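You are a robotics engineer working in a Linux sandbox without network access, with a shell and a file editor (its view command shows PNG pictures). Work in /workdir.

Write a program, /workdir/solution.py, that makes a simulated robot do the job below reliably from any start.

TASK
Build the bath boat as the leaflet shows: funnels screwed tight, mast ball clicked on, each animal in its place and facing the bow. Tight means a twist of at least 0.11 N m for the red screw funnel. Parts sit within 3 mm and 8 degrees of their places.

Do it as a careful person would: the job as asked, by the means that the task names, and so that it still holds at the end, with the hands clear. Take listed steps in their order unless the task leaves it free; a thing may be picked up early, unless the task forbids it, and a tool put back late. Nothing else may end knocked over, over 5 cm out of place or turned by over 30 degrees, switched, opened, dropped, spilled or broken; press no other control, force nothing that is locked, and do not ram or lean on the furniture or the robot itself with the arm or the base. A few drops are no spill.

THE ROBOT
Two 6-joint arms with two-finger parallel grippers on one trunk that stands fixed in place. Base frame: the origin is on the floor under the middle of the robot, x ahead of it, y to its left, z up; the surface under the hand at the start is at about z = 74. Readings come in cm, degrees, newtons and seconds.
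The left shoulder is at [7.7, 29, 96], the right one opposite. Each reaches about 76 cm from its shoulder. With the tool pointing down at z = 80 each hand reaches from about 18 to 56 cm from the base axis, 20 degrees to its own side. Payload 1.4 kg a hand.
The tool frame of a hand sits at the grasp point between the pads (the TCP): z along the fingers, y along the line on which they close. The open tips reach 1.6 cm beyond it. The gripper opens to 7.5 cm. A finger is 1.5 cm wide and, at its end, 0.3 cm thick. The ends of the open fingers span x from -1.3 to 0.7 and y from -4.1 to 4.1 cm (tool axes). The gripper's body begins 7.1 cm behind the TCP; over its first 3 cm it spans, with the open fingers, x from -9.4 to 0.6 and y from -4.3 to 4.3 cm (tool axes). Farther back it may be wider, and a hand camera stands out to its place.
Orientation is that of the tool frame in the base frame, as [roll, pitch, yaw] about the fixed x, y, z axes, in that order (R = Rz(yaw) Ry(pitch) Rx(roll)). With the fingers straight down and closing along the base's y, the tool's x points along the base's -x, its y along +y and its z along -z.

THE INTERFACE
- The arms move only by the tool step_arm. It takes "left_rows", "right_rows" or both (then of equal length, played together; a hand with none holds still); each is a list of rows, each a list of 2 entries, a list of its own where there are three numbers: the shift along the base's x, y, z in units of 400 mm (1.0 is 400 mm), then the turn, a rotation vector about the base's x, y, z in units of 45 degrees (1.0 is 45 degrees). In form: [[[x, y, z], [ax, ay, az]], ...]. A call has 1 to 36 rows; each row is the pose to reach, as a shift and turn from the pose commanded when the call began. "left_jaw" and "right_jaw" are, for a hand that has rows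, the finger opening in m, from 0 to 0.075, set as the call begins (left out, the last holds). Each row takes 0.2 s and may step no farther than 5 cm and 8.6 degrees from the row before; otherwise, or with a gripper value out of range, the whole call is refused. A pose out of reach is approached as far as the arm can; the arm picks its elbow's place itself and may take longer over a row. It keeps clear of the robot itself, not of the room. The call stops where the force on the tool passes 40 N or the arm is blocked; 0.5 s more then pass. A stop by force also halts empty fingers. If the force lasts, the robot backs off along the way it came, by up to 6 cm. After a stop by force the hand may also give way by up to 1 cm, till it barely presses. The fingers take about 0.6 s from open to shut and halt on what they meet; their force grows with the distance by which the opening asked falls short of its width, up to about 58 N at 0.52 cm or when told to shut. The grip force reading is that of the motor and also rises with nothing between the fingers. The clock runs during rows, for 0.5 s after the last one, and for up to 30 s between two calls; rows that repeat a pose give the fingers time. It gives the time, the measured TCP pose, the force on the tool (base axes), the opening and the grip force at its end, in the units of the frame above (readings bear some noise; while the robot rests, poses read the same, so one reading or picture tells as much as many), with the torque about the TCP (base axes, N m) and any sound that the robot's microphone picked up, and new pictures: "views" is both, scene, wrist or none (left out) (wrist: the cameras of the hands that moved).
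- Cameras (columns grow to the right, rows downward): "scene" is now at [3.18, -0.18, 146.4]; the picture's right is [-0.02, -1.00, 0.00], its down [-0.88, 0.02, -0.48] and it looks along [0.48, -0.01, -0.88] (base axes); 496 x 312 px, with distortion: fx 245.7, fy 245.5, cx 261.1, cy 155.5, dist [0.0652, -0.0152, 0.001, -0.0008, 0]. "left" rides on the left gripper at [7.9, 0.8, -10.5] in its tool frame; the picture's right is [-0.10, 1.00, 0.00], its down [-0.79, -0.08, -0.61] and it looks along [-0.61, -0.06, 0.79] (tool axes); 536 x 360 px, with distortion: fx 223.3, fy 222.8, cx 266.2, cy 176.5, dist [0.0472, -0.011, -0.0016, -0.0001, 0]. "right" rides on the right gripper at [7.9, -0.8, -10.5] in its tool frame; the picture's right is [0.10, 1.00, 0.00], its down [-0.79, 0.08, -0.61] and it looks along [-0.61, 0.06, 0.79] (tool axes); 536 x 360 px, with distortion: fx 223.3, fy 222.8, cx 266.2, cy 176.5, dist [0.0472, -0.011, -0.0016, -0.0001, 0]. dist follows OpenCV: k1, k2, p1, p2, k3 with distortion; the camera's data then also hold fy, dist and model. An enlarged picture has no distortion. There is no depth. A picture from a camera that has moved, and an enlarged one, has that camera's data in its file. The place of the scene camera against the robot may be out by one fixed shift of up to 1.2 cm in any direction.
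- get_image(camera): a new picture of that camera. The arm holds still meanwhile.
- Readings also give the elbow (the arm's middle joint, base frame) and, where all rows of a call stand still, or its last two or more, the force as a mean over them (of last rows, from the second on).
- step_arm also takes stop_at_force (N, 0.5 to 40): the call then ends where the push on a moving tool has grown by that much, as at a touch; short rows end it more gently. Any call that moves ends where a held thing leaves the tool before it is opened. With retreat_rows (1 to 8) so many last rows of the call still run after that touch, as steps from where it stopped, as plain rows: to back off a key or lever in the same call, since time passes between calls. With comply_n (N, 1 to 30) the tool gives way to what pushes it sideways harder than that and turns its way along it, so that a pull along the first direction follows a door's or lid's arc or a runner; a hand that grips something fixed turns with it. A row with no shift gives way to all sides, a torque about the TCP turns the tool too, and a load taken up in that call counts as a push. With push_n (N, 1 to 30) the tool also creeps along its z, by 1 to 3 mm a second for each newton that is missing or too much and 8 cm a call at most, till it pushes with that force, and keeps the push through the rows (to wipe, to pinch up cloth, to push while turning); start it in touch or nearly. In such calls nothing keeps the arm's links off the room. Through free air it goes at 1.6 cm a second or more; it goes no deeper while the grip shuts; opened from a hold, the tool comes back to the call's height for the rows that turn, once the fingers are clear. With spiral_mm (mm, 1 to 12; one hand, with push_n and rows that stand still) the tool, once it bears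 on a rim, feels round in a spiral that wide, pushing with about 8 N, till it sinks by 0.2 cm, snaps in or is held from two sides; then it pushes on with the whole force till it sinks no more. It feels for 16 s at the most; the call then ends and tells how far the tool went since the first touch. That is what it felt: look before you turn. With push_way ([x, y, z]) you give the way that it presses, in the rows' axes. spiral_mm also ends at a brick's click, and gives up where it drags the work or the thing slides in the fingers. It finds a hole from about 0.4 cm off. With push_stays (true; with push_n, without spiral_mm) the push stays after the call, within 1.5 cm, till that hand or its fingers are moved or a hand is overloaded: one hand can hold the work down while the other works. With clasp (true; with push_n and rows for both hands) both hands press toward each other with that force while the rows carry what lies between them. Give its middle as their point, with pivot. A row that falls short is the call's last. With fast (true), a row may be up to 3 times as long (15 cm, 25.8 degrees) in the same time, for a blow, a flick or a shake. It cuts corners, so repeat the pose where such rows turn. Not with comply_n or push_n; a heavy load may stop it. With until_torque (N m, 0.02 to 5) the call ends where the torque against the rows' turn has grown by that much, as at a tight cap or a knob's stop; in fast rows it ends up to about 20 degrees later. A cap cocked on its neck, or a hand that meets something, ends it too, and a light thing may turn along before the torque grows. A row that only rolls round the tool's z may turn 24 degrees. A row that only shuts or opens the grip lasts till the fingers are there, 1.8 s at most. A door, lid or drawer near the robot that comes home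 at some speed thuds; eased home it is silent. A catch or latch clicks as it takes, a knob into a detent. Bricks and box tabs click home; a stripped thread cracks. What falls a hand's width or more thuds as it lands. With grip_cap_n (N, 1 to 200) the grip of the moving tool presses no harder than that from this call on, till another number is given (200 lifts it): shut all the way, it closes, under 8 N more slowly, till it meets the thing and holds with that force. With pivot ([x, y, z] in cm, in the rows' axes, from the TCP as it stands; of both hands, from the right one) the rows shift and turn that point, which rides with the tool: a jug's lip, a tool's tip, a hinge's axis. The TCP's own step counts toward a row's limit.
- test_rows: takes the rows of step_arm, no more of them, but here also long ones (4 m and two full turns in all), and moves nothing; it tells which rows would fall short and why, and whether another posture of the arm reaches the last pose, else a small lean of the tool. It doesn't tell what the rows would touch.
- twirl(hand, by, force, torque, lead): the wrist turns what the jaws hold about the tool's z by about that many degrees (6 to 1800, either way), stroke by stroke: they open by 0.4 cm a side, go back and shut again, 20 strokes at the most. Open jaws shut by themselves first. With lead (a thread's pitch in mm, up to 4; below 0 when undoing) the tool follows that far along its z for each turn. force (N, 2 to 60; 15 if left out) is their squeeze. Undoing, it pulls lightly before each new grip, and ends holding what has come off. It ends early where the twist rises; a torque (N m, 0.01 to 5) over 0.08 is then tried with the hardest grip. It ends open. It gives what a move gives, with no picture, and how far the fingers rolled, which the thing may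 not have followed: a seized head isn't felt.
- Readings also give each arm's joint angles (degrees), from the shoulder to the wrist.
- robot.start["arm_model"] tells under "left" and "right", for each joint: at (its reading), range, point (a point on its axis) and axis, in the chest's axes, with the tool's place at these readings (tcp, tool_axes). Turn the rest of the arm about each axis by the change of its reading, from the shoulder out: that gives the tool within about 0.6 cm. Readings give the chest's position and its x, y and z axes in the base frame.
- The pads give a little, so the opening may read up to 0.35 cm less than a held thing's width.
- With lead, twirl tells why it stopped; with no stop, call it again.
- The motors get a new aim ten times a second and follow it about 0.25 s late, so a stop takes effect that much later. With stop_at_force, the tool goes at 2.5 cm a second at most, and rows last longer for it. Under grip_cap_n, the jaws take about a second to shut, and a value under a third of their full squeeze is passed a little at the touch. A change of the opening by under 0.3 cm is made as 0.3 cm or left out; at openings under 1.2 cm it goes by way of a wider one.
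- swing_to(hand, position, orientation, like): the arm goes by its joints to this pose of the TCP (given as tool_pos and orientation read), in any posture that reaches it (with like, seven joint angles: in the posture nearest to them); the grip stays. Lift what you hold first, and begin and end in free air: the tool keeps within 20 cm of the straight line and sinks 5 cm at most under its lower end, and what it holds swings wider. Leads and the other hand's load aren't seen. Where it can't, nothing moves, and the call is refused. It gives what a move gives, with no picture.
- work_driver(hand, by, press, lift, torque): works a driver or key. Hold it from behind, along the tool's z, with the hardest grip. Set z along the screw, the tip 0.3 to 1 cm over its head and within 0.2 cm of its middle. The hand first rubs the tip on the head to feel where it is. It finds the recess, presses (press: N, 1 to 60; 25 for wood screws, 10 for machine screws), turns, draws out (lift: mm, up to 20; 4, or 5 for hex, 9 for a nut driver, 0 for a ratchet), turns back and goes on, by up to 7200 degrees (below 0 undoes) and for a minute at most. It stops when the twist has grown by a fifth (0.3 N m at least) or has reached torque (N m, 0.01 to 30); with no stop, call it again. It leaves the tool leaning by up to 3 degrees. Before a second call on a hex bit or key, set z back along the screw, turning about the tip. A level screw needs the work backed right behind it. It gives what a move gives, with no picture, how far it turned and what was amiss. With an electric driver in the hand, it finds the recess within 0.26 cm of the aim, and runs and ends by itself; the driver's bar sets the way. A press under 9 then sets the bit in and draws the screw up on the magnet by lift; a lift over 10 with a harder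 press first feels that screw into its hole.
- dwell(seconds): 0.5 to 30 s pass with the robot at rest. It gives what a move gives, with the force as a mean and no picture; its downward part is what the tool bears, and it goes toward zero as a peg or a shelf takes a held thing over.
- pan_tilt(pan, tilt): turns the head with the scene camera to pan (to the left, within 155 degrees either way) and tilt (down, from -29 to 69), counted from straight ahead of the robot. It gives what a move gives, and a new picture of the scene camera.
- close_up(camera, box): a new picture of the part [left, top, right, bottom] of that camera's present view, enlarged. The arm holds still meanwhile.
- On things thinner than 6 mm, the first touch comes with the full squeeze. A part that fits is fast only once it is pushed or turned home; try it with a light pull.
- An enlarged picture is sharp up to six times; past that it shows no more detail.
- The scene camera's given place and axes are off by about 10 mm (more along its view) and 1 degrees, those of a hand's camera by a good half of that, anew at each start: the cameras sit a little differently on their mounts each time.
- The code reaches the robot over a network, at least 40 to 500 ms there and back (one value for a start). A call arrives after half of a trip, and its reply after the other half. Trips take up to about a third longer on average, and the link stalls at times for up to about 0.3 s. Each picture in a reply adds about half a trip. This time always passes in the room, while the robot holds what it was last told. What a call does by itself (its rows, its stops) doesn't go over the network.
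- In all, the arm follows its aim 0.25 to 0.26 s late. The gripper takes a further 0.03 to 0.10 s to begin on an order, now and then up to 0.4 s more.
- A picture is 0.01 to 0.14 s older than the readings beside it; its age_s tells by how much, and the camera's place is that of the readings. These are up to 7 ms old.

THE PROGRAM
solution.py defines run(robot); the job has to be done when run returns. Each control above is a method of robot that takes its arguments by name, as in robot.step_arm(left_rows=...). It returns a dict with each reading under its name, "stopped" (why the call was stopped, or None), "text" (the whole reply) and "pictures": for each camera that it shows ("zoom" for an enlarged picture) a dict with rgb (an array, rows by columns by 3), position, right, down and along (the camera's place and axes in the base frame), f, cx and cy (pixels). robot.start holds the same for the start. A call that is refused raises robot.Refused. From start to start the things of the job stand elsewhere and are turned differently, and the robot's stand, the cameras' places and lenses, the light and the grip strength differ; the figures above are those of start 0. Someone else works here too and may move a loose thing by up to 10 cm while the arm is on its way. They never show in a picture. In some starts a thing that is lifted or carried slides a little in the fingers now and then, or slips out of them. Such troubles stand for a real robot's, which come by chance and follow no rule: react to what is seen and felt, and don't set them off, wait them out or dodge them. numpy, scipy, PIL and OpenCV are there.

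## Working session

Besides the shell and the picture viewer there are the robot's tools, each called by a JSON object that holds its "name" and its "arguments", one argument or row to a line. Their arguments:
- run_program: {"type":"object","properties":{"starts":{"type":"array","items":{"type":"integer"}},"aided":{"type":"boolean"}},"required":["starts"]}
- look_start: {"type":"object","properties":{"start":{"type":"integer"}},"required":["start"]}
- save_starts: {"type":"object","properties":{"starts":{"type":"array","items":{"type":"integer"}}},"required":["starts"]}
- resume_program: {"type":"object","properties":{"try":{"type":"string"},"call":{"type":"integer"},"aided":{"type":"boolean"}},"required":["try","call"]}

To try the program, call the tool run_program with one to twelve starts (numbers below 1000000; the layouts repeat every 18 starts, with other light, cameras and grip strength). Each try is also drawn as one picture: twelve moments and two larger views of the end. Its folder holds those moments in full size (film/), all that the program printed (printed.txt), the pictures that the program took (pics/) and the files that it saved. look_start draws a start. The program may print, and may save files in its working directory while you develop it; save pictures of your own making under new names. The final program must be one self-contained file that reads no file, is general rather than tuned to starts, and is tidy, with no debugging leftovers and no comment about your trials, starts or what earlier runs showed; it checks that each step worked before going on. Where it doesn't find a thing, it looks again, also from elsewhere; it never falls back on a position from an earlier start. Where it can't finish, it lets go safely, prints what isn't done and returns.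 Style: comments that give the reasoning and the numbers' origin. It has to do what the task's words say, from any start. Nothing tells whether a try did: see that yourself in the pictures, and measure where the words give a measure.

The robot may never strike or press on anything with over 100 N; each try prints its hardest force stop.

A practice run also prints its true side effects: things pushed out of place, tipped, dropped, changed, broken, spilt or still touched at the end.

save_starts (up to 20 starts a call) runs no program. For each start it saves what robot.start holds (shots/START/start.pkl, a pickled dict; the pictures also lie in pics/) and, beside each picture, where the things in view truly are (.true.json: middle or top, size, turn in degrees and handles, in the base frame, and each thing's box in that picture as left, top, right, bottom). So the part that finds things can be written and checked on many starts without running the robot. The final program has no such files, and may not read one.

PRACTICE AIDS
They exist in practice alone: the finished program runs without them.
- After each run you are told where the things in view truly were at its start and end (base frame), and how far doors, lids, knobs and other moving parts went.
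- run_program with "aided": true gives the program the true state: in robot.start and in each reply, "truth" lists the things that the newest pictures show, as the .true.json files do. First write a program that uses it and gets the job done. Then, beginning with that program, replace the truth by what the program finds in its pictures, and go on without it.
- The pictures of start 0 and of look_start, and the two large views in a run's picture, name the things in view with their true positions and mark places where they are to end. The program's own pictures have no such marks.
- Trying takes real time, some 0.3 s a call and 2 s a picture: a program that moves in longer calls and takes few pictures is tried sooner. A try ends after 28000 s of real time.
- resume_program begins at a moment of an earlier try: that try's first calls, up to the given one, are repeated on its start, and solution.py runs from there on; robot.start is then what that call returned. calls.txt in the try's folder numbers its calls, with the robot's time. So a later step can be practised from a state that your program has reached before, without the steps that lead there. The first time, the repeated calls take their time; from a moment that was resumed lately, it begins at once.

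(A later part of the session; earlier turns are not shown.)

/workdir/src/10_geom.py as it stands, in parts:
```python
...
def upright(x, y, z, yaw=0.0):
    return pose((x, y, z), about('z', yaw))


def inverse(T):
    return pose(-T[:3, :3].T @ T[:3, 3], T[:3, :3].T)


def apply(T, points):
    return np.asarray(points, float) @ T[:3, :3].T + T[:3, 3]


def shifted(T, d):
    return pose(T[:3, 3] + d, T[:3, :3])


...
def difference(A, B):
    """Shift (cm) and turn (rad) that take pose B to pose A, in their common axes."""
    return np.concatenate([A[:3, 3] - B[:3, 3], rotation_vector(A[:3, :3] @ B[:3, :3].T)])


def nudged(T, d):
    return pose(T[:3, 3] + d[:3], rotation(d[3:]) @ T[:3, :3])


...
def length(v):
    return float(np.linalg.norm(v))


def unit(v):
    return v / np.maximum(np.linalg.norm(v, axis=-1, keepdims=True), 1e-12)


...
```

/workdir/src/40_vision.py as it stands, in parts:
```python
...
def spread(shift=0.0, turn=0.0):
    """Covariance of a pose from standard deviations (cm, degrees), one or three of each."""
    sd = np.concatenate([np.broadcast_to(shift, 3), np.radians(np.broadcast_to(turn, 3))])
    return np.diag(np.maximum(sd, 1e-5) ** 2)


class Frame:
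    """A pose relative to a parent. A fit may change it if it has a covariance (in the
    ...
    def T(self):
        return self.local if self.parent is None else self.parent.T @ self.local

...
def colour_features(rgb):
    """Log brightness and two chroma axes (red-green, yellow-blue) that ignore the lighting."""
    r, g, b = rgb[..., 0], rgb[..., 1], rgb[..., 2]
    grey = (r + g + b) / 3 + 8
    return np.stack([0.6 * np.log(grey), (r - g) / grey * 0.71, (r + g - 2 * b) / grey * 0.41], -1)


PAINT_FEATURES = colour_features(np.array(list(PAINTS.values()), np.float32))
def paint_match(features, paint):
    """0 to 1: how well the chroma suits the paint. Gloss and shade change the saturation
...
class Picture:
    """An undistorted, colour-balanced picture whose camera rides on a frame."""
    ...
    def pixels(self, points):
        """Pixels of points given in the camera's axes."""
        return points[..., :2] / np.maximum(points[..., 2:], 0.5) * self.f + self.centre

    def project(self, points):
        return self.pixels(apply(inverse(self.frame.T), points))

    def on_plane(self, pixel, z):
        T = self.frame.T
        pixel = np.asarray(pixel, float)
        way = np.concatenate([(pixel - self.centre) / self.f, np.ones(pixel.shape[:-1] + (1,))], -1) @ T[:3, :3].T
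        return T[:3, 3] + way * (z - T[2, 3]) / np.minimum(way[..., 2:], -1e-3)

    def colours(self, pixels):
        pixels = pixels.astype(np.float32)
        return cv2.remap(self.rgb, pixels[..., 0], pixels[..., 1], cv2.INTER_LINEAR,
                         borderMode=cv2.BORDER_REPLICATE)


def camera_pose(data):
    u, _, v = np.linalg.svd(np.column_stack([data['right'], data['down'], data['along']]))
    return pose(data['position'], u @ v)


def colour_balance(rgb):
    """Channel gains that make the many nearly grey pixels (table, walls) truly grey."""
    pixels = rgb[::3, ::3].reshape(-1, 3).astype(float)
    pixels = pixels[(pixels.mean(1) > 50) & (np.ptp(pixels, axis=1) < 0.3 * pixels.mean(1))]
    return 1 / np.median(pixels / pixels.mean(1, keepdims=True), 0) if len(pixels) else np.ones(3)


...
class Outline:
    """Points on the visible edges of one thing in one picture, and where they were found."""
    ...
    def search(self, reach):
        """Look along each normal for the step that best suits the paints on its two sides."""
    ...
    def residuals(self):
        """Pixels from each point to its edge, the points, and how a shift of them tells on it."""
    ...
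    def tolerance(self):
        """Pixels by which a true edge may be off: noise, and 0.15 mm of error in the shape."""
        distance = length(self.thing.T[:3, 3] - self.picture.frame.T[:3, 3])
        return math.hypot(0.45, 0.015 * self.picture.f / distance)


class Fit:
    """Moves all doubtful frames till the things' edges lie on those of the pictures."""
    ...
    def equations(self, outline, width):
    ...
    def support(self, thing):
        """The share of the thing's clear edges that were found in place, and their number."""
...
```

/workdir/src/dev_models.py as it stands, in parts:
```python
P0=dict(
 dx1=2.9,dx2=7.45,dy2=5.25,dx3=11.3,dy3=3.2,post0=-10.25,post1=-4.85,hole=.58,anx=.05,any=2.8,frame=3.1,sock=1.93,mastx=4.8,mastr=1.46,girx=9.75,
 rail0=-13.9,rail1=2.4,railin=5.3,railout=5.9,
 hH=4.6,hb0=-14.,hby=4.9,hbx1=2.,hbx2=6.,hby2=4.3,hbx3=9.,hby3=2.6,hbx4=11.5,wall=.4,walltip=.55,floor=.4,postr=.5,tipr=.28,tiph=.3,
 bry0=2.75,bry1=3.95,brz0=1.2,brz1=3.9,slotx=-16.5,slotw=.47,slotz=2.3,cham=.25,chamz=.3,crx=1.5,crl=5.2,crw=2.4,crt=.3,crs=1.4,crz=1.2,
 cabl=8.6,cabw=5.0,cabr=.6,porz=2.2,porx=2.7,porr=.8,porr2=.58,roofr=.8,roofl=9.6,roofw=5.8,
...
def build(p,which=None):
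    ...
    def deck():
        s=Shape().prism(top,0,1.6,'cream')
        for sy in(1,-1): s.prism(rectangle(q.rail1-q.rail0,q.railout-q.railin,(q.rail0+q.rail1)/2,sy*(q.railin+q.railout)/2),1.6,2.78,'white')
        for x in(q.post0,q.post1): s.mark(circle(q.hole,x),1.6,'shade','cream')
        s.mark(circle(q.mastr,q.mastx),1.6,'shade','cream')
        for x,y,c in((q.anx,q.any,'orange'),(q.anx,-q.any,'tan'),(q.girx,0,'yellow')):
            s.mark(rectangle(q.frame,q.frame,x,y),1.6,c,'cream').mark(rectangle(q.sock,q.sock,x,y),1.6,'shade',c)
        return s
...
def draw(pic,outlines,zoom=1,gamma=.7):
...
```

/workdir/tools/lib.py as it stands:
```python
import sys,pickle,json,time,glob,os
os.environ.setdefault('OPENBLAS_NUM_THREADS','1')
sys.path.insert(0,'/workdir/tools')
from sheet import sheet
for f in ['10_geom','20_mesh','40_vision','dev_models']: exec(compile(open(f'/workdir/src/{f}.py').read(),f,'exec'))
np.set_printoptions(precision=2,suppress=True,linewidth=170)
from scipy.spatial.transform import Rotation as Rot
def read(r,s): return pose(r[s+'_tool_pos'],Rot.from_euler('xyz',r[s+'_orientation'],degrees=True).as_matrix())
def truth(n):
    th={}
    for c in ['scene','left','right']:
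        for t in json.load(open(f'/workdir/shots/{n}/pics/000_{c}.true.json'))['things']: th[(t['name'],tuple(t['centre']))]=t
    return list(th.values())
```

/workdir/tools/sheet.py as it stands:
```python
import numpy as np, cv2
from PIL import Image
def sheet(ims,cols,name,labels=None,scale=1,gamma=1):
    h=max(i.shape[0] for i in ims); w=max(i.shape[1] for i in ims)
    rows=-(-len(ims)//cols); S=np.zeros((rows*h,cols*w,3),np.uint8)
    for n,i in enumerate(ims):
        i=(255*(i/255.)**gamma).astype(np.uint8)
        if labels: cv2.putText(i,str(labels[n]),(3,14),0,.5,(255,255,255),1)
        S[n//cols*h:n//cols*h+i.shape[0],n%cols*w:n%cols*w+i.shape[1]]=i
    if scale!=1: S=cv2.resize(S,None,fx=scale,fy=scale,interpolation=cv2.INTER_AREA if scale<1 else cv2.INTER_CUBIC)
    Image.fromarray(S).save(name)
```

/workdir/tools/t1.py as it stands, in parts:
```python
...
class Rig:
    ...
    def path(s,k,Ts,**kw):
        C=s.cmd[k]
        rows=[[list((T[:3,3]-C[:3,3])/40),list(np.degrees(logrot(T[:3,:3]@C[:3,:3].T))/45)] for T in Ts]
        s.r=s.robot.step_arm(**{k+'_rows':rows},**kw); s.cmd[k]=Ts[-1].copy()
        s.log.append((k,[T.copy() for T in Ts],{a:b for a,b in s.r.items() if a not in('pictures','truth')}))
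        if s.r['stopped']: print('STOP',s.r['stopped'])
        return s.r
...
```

View /workdir/pics/a.png

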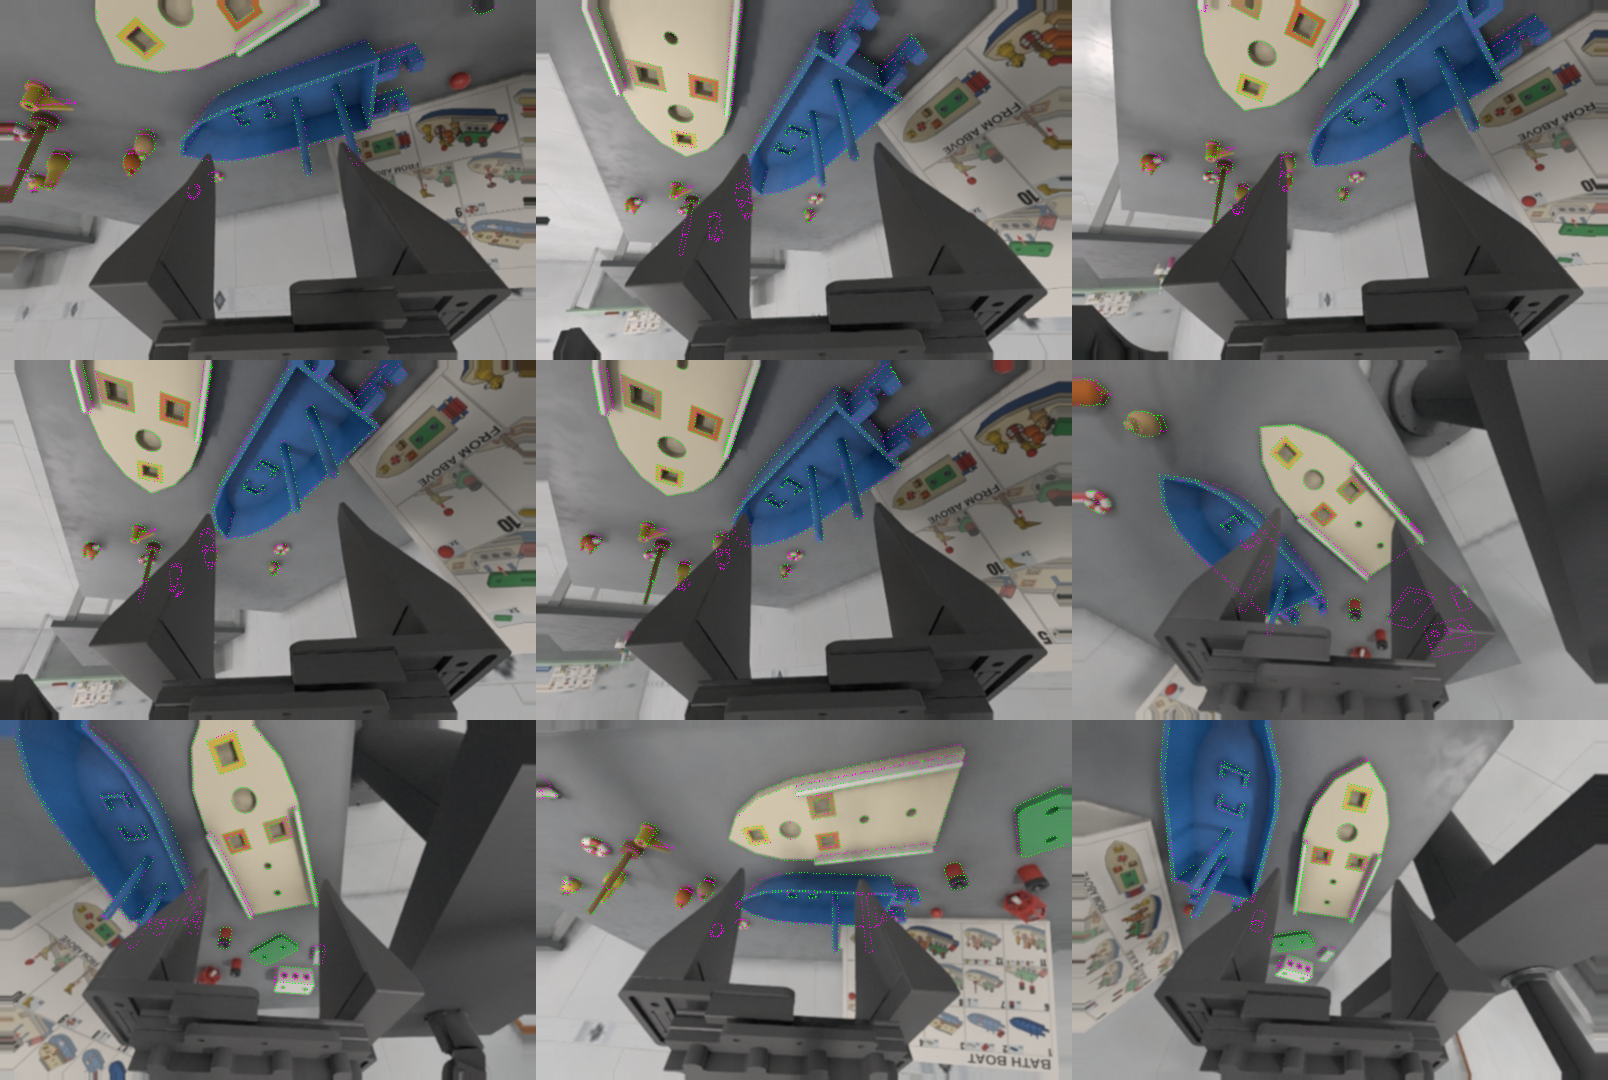

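```bash
cd /workdir; cat >> src/40_vision.py <<'EOF'
def seek(picture, thing, others, radius, yaws=(0,), grain=0.12):
    """Coarse search: slides the thing's outline over the picture, within radius (cm) of where
    it is thought to be and turned by each of the yaws. Gives (score, pose), the best first."""
    start = thing.local.copy()
    middle = thing.shape.vertices.mean(0)
    distance = length(apply(thing.T, middle) - picture.frame.T[:3, 3])
    step = max(1.0, grain * picture.f / distance)
    small = cv2.resize(picture.rgb, None, fx=1 / step, fy=1 / step, interpolation=cv2.INTER_AREA)
    n = int(radius * picture.f / distance / step) + 1
    features = np.pad(colour_features(small), ((n + 3, n + 3), (n + 3, n + 3), (0, 0)), mode='edge')
    matches, results = {}, []
    scenery = [thing] + [other for other in others if other is not thing]
    penalty = 1 - 0.1 * np.add.outer(*[np.linspace(-1, 1, 2 * n + 1, dtype=np.float32) ** 2] * 2)
    for yaw in yaws:
        thing.local = start @ upright(0, 0, 0, yaw)
        outline = Outline(picture, thing, scenery, 45)
        clear = np.flatnonzero(~outline.faint)
        if len(clear) < 8:
            continue
        total = np.zeros((2 * n + 1, 2 * n + 1), np.float32)
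        for k in clear:
            inside, outside = outline.inside[k], outline.outside[k]
            if (inside, outside) not in matches:
                way = unit((PAINT_FEATURES[inside] - PAINT_FEATURES[outside]) * (0.5, 1, 1))
                matches[inside, outside] = (paint_match(features, inside).astype(np.float32),
                                            (features @ way).astype(np.float32))
            match, contrast = matches[inside, outside]
            a, b = [np.s_[y:y + 2 * n + 1, x:x + 2 * n + 1] for x, y in
                    (np.rint((outline.found[k] + 0.5) / step + 2.5 + s * outline.normal[k]).astype(int)
                     for s in (-1.2, 1.2))]
            rise = np.maximum(contrast[a] - contrast[b], 0)
            total += match[a] * rise / (rise + 0.1)
        total *= penalty / len(clear)
        y, x = np.unravel_index(total.argmax(), total.shape)
        here = apply(thing.T, middle)
        there = picture.on_plane(picture.project(here) + step * np.array([x - n, y - n]), here[2])
        results.append((float(total[y, x]), shifted(thing.T, there - here)))
    thing.local = start
    return sorted(results, key=lambda result: -result[0])


EOF
sed -i "s/ dx1=2.9,/ dth=1.3,dx1=2.9,/; s/prism(top,0,1.6,'cream')/prism(top,0,q.dth,'cream')/; s/,1.6,2.78,'white')/,q.dth,2.8,'white')/; s/),1.6,'shade'/),q.dth,'shade'/g; s/),1.6,c,'cream')/),q.dth,c,'cream')/" src/dev_models.py
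cat > tools/ba.py <<'EOF'
from lib import *
def load(runs,S):
    V=[]
    for run,n in runs:
        log,shots,st=pickle.load(open(f'runs/{run}/data.pkl','rb'))
        bal={c:colour_balance(st['pictures'][c]['rgb']) for c in st['pictures']}
        things=[Frame(T,doubt=spread((.04,.04,0),(0,0,.4)),shape=S[k],name=k) for k,T in map(true_pose,truth(n))]
        extra={0:[('funnel',49.9,22.7),],2:[('wheel',54.2,29.1,-40),('funnel',46.2,25.1),('ball',58.8,16.4)]}.get(n,[])
        things+=[Frame(upright(e[1],e[2],74,e[3] if len(e)>3 else 0),doubt=spread((.04,.04,0),(0,0,.4)),shape=S[e[0]],name=e[0]) for e in extra]
        cams={}
        for i,s in enumerate(shots):
            if s['tag'] in('leaf','own') or s['tag'].startswith('grip'): continue
            C=camera_pose(s); key=(s['cam'],)+tuple(np.round(C[:3,3],1)); new=key not in cams
            if new: cams[key]=Frame(C,doubt=spread(.6,2))
            V.append(dict(run=run,i=i,tag=s['tag'],cam=s['cam'],pic=Picture(s,cams[key],bal[s['cam']]),things=things,C=C,r=s['r'],new=new))
    return V
def inview(v,S):
    pic=v['pic']; out=[]
    for t in v['things']:
        X=apply(inverse(pic.frame.T)@t.T,t.shape.vertices[::3]); p=pic.pixels(X)
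        ok=(X[:,2]>3)&(p>0).all(1)&(p<pic.size).all(1)
        if v['cam']!='scene': ok&=X[:,1]/X[:,2]<(.02 if t.name not in('deck','hull') else .3)
        res=length(t.T[:3,3]-pic.frame.T[:3,3])/pic.f
        if ok.mean()>(.15 if t.name in('deck','hull') else .7) and res<(.2 if t.name in('deck','hull') else .075): out.append(t)
    return out
def coarse(V,S):
    for v in V:
        pic=v['pic']; th=inview(v,S); cam=pic.frame
        if not th: v['ok']=False; continue
        if v['new'] or not getattr(cam,'done',0):
            big=[t for t in v['things'] if t.name in('deck','hull') and t in th]
            t=big[0] if big else min(th,key=lambda t:length(pic.project(t.T[:3,3])-pic.size/2))
            res=seek(pic,t,v['things'],3.,grain=.25 if big else .1)
            if not res: v['ok']=False; continue
            a=unit(res[0][1][:3,3]-cam.T[:3,3]); b=unit(t.T[:3,3]-cam.T[:3,3]); cam.local=nudged(cam.local,np.r_[0,0,0,np.cross(a,b)]); cam.done=1
        th=inview(v,S); keep=[t.doubt for t in th]
        if not th: v['ok']=False; continue
        for t in th: t.doubt=None
        F=Fit([pic],th,v['things'],(12,6,3) if v['new'] else (8,4))
        for t,d in zip(th,keep): t.doubt=d
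        v['use']=[t for t in th if F.support(t)[0]>.3]; v['ok']=bool(v['use'])
def adjust(V,P,fixed,reaches,sd=.15):
    V=[v for v in V if v['ok']]
    frames=list(dict.fromkeys([v['pic'].frame for v in V]+[t for v in V for t in v['use']])); ix={f:6*i for i,f in enumerate(frames)}
    for v in V:
        if not hasattr(v['pic'].frame,'prior'): v['pic'].frame.prior=v['C']
    for f in frames:
        if not hasattr(f,'prior'): f.prior=f.local.copy()
    keys=[k for k in P if k not in fixed]; n0=6*len(frames); N=n0+len(keys)
    for reach in reaches:
        S=build(P); D={k:[] for k in S}
        for j,k in enumerate(keys):
            Q=dict(P); Q[k]+=1e-3
            for name,s in build(Q,DEP.get(k)).items():
                d=(s.vertices-S[name].vertices)/1e-3
                if abs(d).max()>1e-6: D[name].append((n0+j,d))
            DEP[k]=[name for name in S if D[name] and D[name][-1][0]==n0+j]
        for v in V:
            for t in v['things']: t.shape=S[t.name]
        H=np.zeros((N,N)); g=np.zeros(N)
        for f in frames:
            b=slice(ix[f],ix[f]+6); H[b,b]=np.linalg.inv(f.doubt); g[b]=H[b,b]@difference(f.prior,f.local)
        for j,k in enumerate(keys): H[n0+j,n0+j]=1/sd**2; g[n0+j]=(P0[k]-P[k])/sd**2
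        F=Fit.__new__(Fit)
        for v in V:
            v['out']=[]
            for t in v['use']:
                o=Outline(v['pic'],t,v['things'],400)
                if len(o.points)<5: continue
                o.search(max(2,int(reach*min(1,v['pic'].f/700+.2)))); v['out'].append(o); F.free=[v['pic'].frame,t]
                J,r,w=F.equations(o,reach*.5); slope=o.residuals()[2]@t.T[:3,:3]; e=t.shape.edges[o.edge]; sh=o.share[:,None]
                cols=list(range(ix[F.free[0]],ix[F.free[0]]+6))+list(range(ix[t],ix[t]+6))+[c for c,d in D[t.name]]
                J=np.column_stack([J]+[np.sum((d[e[:,0]]*(1-sh)+d[e[:,1]]*sh)*slope,1) for c,d in D[t.name]])
                H[np.ix_(cols,cols)]+=J.T@(J*w[:,None]); g[cols]+=J.T@(r*w)
        d=np.linalg.solve(H,g)*(1.5 if reach>3 else 1.2)
        for f in frames: f.local=nudged(f.local,d[ix[f]:ix[f]+6])
        for j,k in enumerate(keys): P[k]+=d[n0+j]
    return dict(zip(keys,np.sqrt(np.diag(np.linalg.inv(H)))[n0:]))
DEP={}
def show(V,name,n=6,crop=150):
    L=[]
    for v in V:
        for o in v.get('out',[]):
            if o.thing.name==name: L.append((len(o.points)*v['pic'].f/length(o.thing.T[:3,3]-v['pic'].frame.T[:3,3]),v,o))
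    L.sort(key=lambda a:-a[0]); out=[]
    for _,v,o in L[:n]:
        im=draw(v['pic'],[o],2); p=o.found*2; a=np.maximum(p.min(0)-12,0).astype(int); b=(p.max(0)+12).astype(int)
        im=im[a[1]:b[1],a[0]:b[0]]; k=2*crop/max(im.shape[:2]); out.append(cv2.resize(im,None,fx=k,fy=k,interpolation=cv2.INTER_AREA if k<1 else cv2.INTER_CUBIC))
    return out
if __name__=='__main__':
    P=dict(P0)
    if os.path.exists('P.json'): P.update({k:x for k,x in json.load(open('P.json')).items() if k in P and k not in sys.argv})
    fixed=['b2r','h3r','mr','pr0','barl','barw','barh','roofl','roofw']
    for k in fixed: P[k]=P0[k]
    S=build(P); t0=time.time()
    V=load([('005_start0',0),('006_start2',2),('006_start6',6),('006_start14',14)],S); coarse(V,S); print(time.time()-t0,sum(v['ok'] for v in V),len(V))
    sd=adjust(V,P,fixed,[10,10,8,8,6,6,5,4,4,3,3,3,3]); print(time.time()-t0)
    json.dump(P,open('P.json','w'))
    print(' '.join(f'{k}={P[k]:.2f}'+('?' if sd[k]>.025 else '') for k in sd))
    pickle.dump([dict(run=v['run'],tag=v['tag'],cam=v['cam'],C=v['C'],T=v['pic'].frame.T,r=v['r'],use=[t.name for t in v['use']]) for v in V if v['ok']],open('cams.pkl','wb'))
    sheet(sum([show(V,k,4,200) for k in('hull','deck','cabin','wheel')],[]),4,'pics/a.png')
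    sheet(sum([show(V,k,3,135) for k in('fox head','giraffe head','lion head','fox body','giraffe body','pennant','mast','buoy','funnel','ball')],[]),6,'pics/b0.png')
    col={}
    for v in V:
        for o in v.get('out',[]):
            ok=(abs(o.residuals()[0])<2*o.tolerance())&(o.weight>.1)
            if ok.sum()<5: continue
            c=v['pic'].colours((o.found-3*o.normal)[None])[0]
            for p in set(o.inside[ok]): col.setdefault(list(PAINTS)[p],[]).append(np.median(c[ok&(o.inside==p)],0))
    for k,c in col.items(): f=colour_features(np.array(c)); print(k,np.median(c,0).round(),np.median(f,0),f.std(0),PAINT_FEATURES[PAINT[k]])
EOF
python3 tools/ba.py
```

```text
8.424829244613647 209 246
39.60177564620972
dth=1.46 dx1=2.93? dx2=7.49? dy2=5.19 dx3=11.28 dy3=3.20 post0=-10.19 post1=-4.79 hole=0.57 anx=0.10 any=2.80 frame=3.07 sock=1.90 mastx=4.81 mastr=1.46 girx=9.71 rail0=-13.47 rail1=2.48 railin=5.38 railout=5.84 hH=4.49 hb0=-13.98 hby=5.04 hbx1=1.79? hbx2=5.80? hby2=4.07? hbx3=8.67? hby3=2.33? hbx4=11.05? wall=0.45 walltip=0.62? floor=1.04 postr=0.49 tipr=0.29 tiph=0.33? bry0=2.70 bry1=3.90 brz0=1.65 brz1=4.49 slotx=-16.79 slotw=0.45 slotz=2.78 cham=0.28 chamz=0.41? crx=1.57 crl=5.46? crw=2.67? crt=0.04 crs=1.38? crz=1.04 cabl=8.77 cabw=5.17 cabr=0.54 porz=2.33 porx=2.60 porr=0.86 porr2=0.58 roofr=0.83 whr=2.38 whw=5.01 whrim=2.01 whrimin=1.59 whrimt=0.19 wht=0.24 whz=2.11? axr=0.39 whin=0.91 fr=1.19 ftr=1.24 fz=2.58 fin=0.80? ballr=1.15 ballz=0.86? mz=1.47 mr1=0.49 mz1=8.39 mr2=0.32 mtr=0.06? mtz=12.47 buR=1.24 bur=0.63 buz=0.62 pz0=0.53 pr1=0.75 pri=0.36 pfx=3.64 pfz0=2.02 pfz1=3.03 pfz2=0.80 pft=0.22 pl=1.78 plz=0.90 peg=0.80 b0r=1.17 b0z=0.89 b1r=1.40 b1z=1.28 b2z=1.89? b3r=1.40 b3z=2.81 b4r=1.13? b4z=3.29? b5r=0.91 b5z=3.68 g4r=1.07? g4z=3.38? g5r=0.90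 g5z=3.72? g6r=0.75 g6z=5.90 h0r=0.96 h1r=1.27 h1z=0.33? h2r=1.35 h2z=0.49 h3z=1.19? h4r=1.29 h4z=1.85 h5r=0.93? h5z=2.30? h6r=0.76? h6z=2.49? h7z=2.75? eyx=1.13 eyy=0.58 eyz=1.82 eyr=0.15 fmz=0.97 fmr0=0.69 fmr1=0.25 fmx=2.25 fnx=2.41 fnz=1.06 fnr=0.20 fey=0.75 fez=2.14 fer=0.43 fey1=0.75 fez1=3.36 fex=0.00 gmz=0.97 gmr0=0.68 gmr1=0.50 gmx=2.20 gnx=2.18 gnz=1.07 gnr=0.21 gey=1.12 gez=2.12 ger=0.39 ghy=0.42 ghz=3.25 ghr=0.24 ghs=0.13 lmz=1.02? lmr0=0.68? lmr1=0.50 lmx=1.68 lnx=1.84? lnz=1.40? lnr=0.21 ley=0.66 lez=2.31? ler=0.34 lex=0.40? max=-0.34 maz=1.75 mar=1.72 mar2=1.57 mat=0.59
yellow [156. 125.  40.] [2.85 0.19 0.68] [0.17 0.02 0.09] [2.85 0.2  0.85]
white [145. 140. 132.] [3.   0.03 0.05] [0.14 0.01 0.02] [3.12 0.01 0.04]
navy [26. 32. 43.] [ 2.21 -0.18 -0.34] [0.13 0.06 0.11] [ 2.5  -0.24 -0.37]
shade [76. 69. 54.] [2.58 0.09 0.23] [0.14 0.02 0.07] [2.77 0.06 0.18]
blue [30. 56. 99.] [ 2.55 -0.28 -0.66] [0.08 0.02 0.03] [ 2.7  -0.32 -0.64]
steel [122. 121. 118.] [2.91 0.   0.01] [0.12 0.   0.01] [3.04 0.   0.  ]
black [37. 34. 33.] [2.24 0.04 0.05] [0.23 0.03 0.05] [2.35 0.   0.  ]
red [84. 28. 24.] [2.39 0.81 0.52] [0.17 0.08 0.06] [2.65 0.94 0.61]
green [34. 78. 43.] [ 2.45 -0.54  0.17] [0.14 0.04 0.01] [ 2.67 -0.61  0.2 ]
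cream [156. 144. 122.] [3.   0.06 0.16] [0.09 0.01 0.02] [3.07 0.05 0.18]
tan [120.  88.  55.] [2.73 0.21 0.4 ] [0.18 0.03 0.06] [2.86 0.22 0.43]
orange [141.  75.  35.] [2.72 0.56 0.64] [0.15 0.07 0.08] [2.73 0.66 0.79]
brown [69. 42. 26.] [2.38 0.34 0.43] [0.15 0.03 0.04] [2.57 0.37 0.51]
stripes [122.  80.  76.] [2.75 0.2  0.14] [0.09 0.15 0.08] [2.95 0.31 0.22]
```

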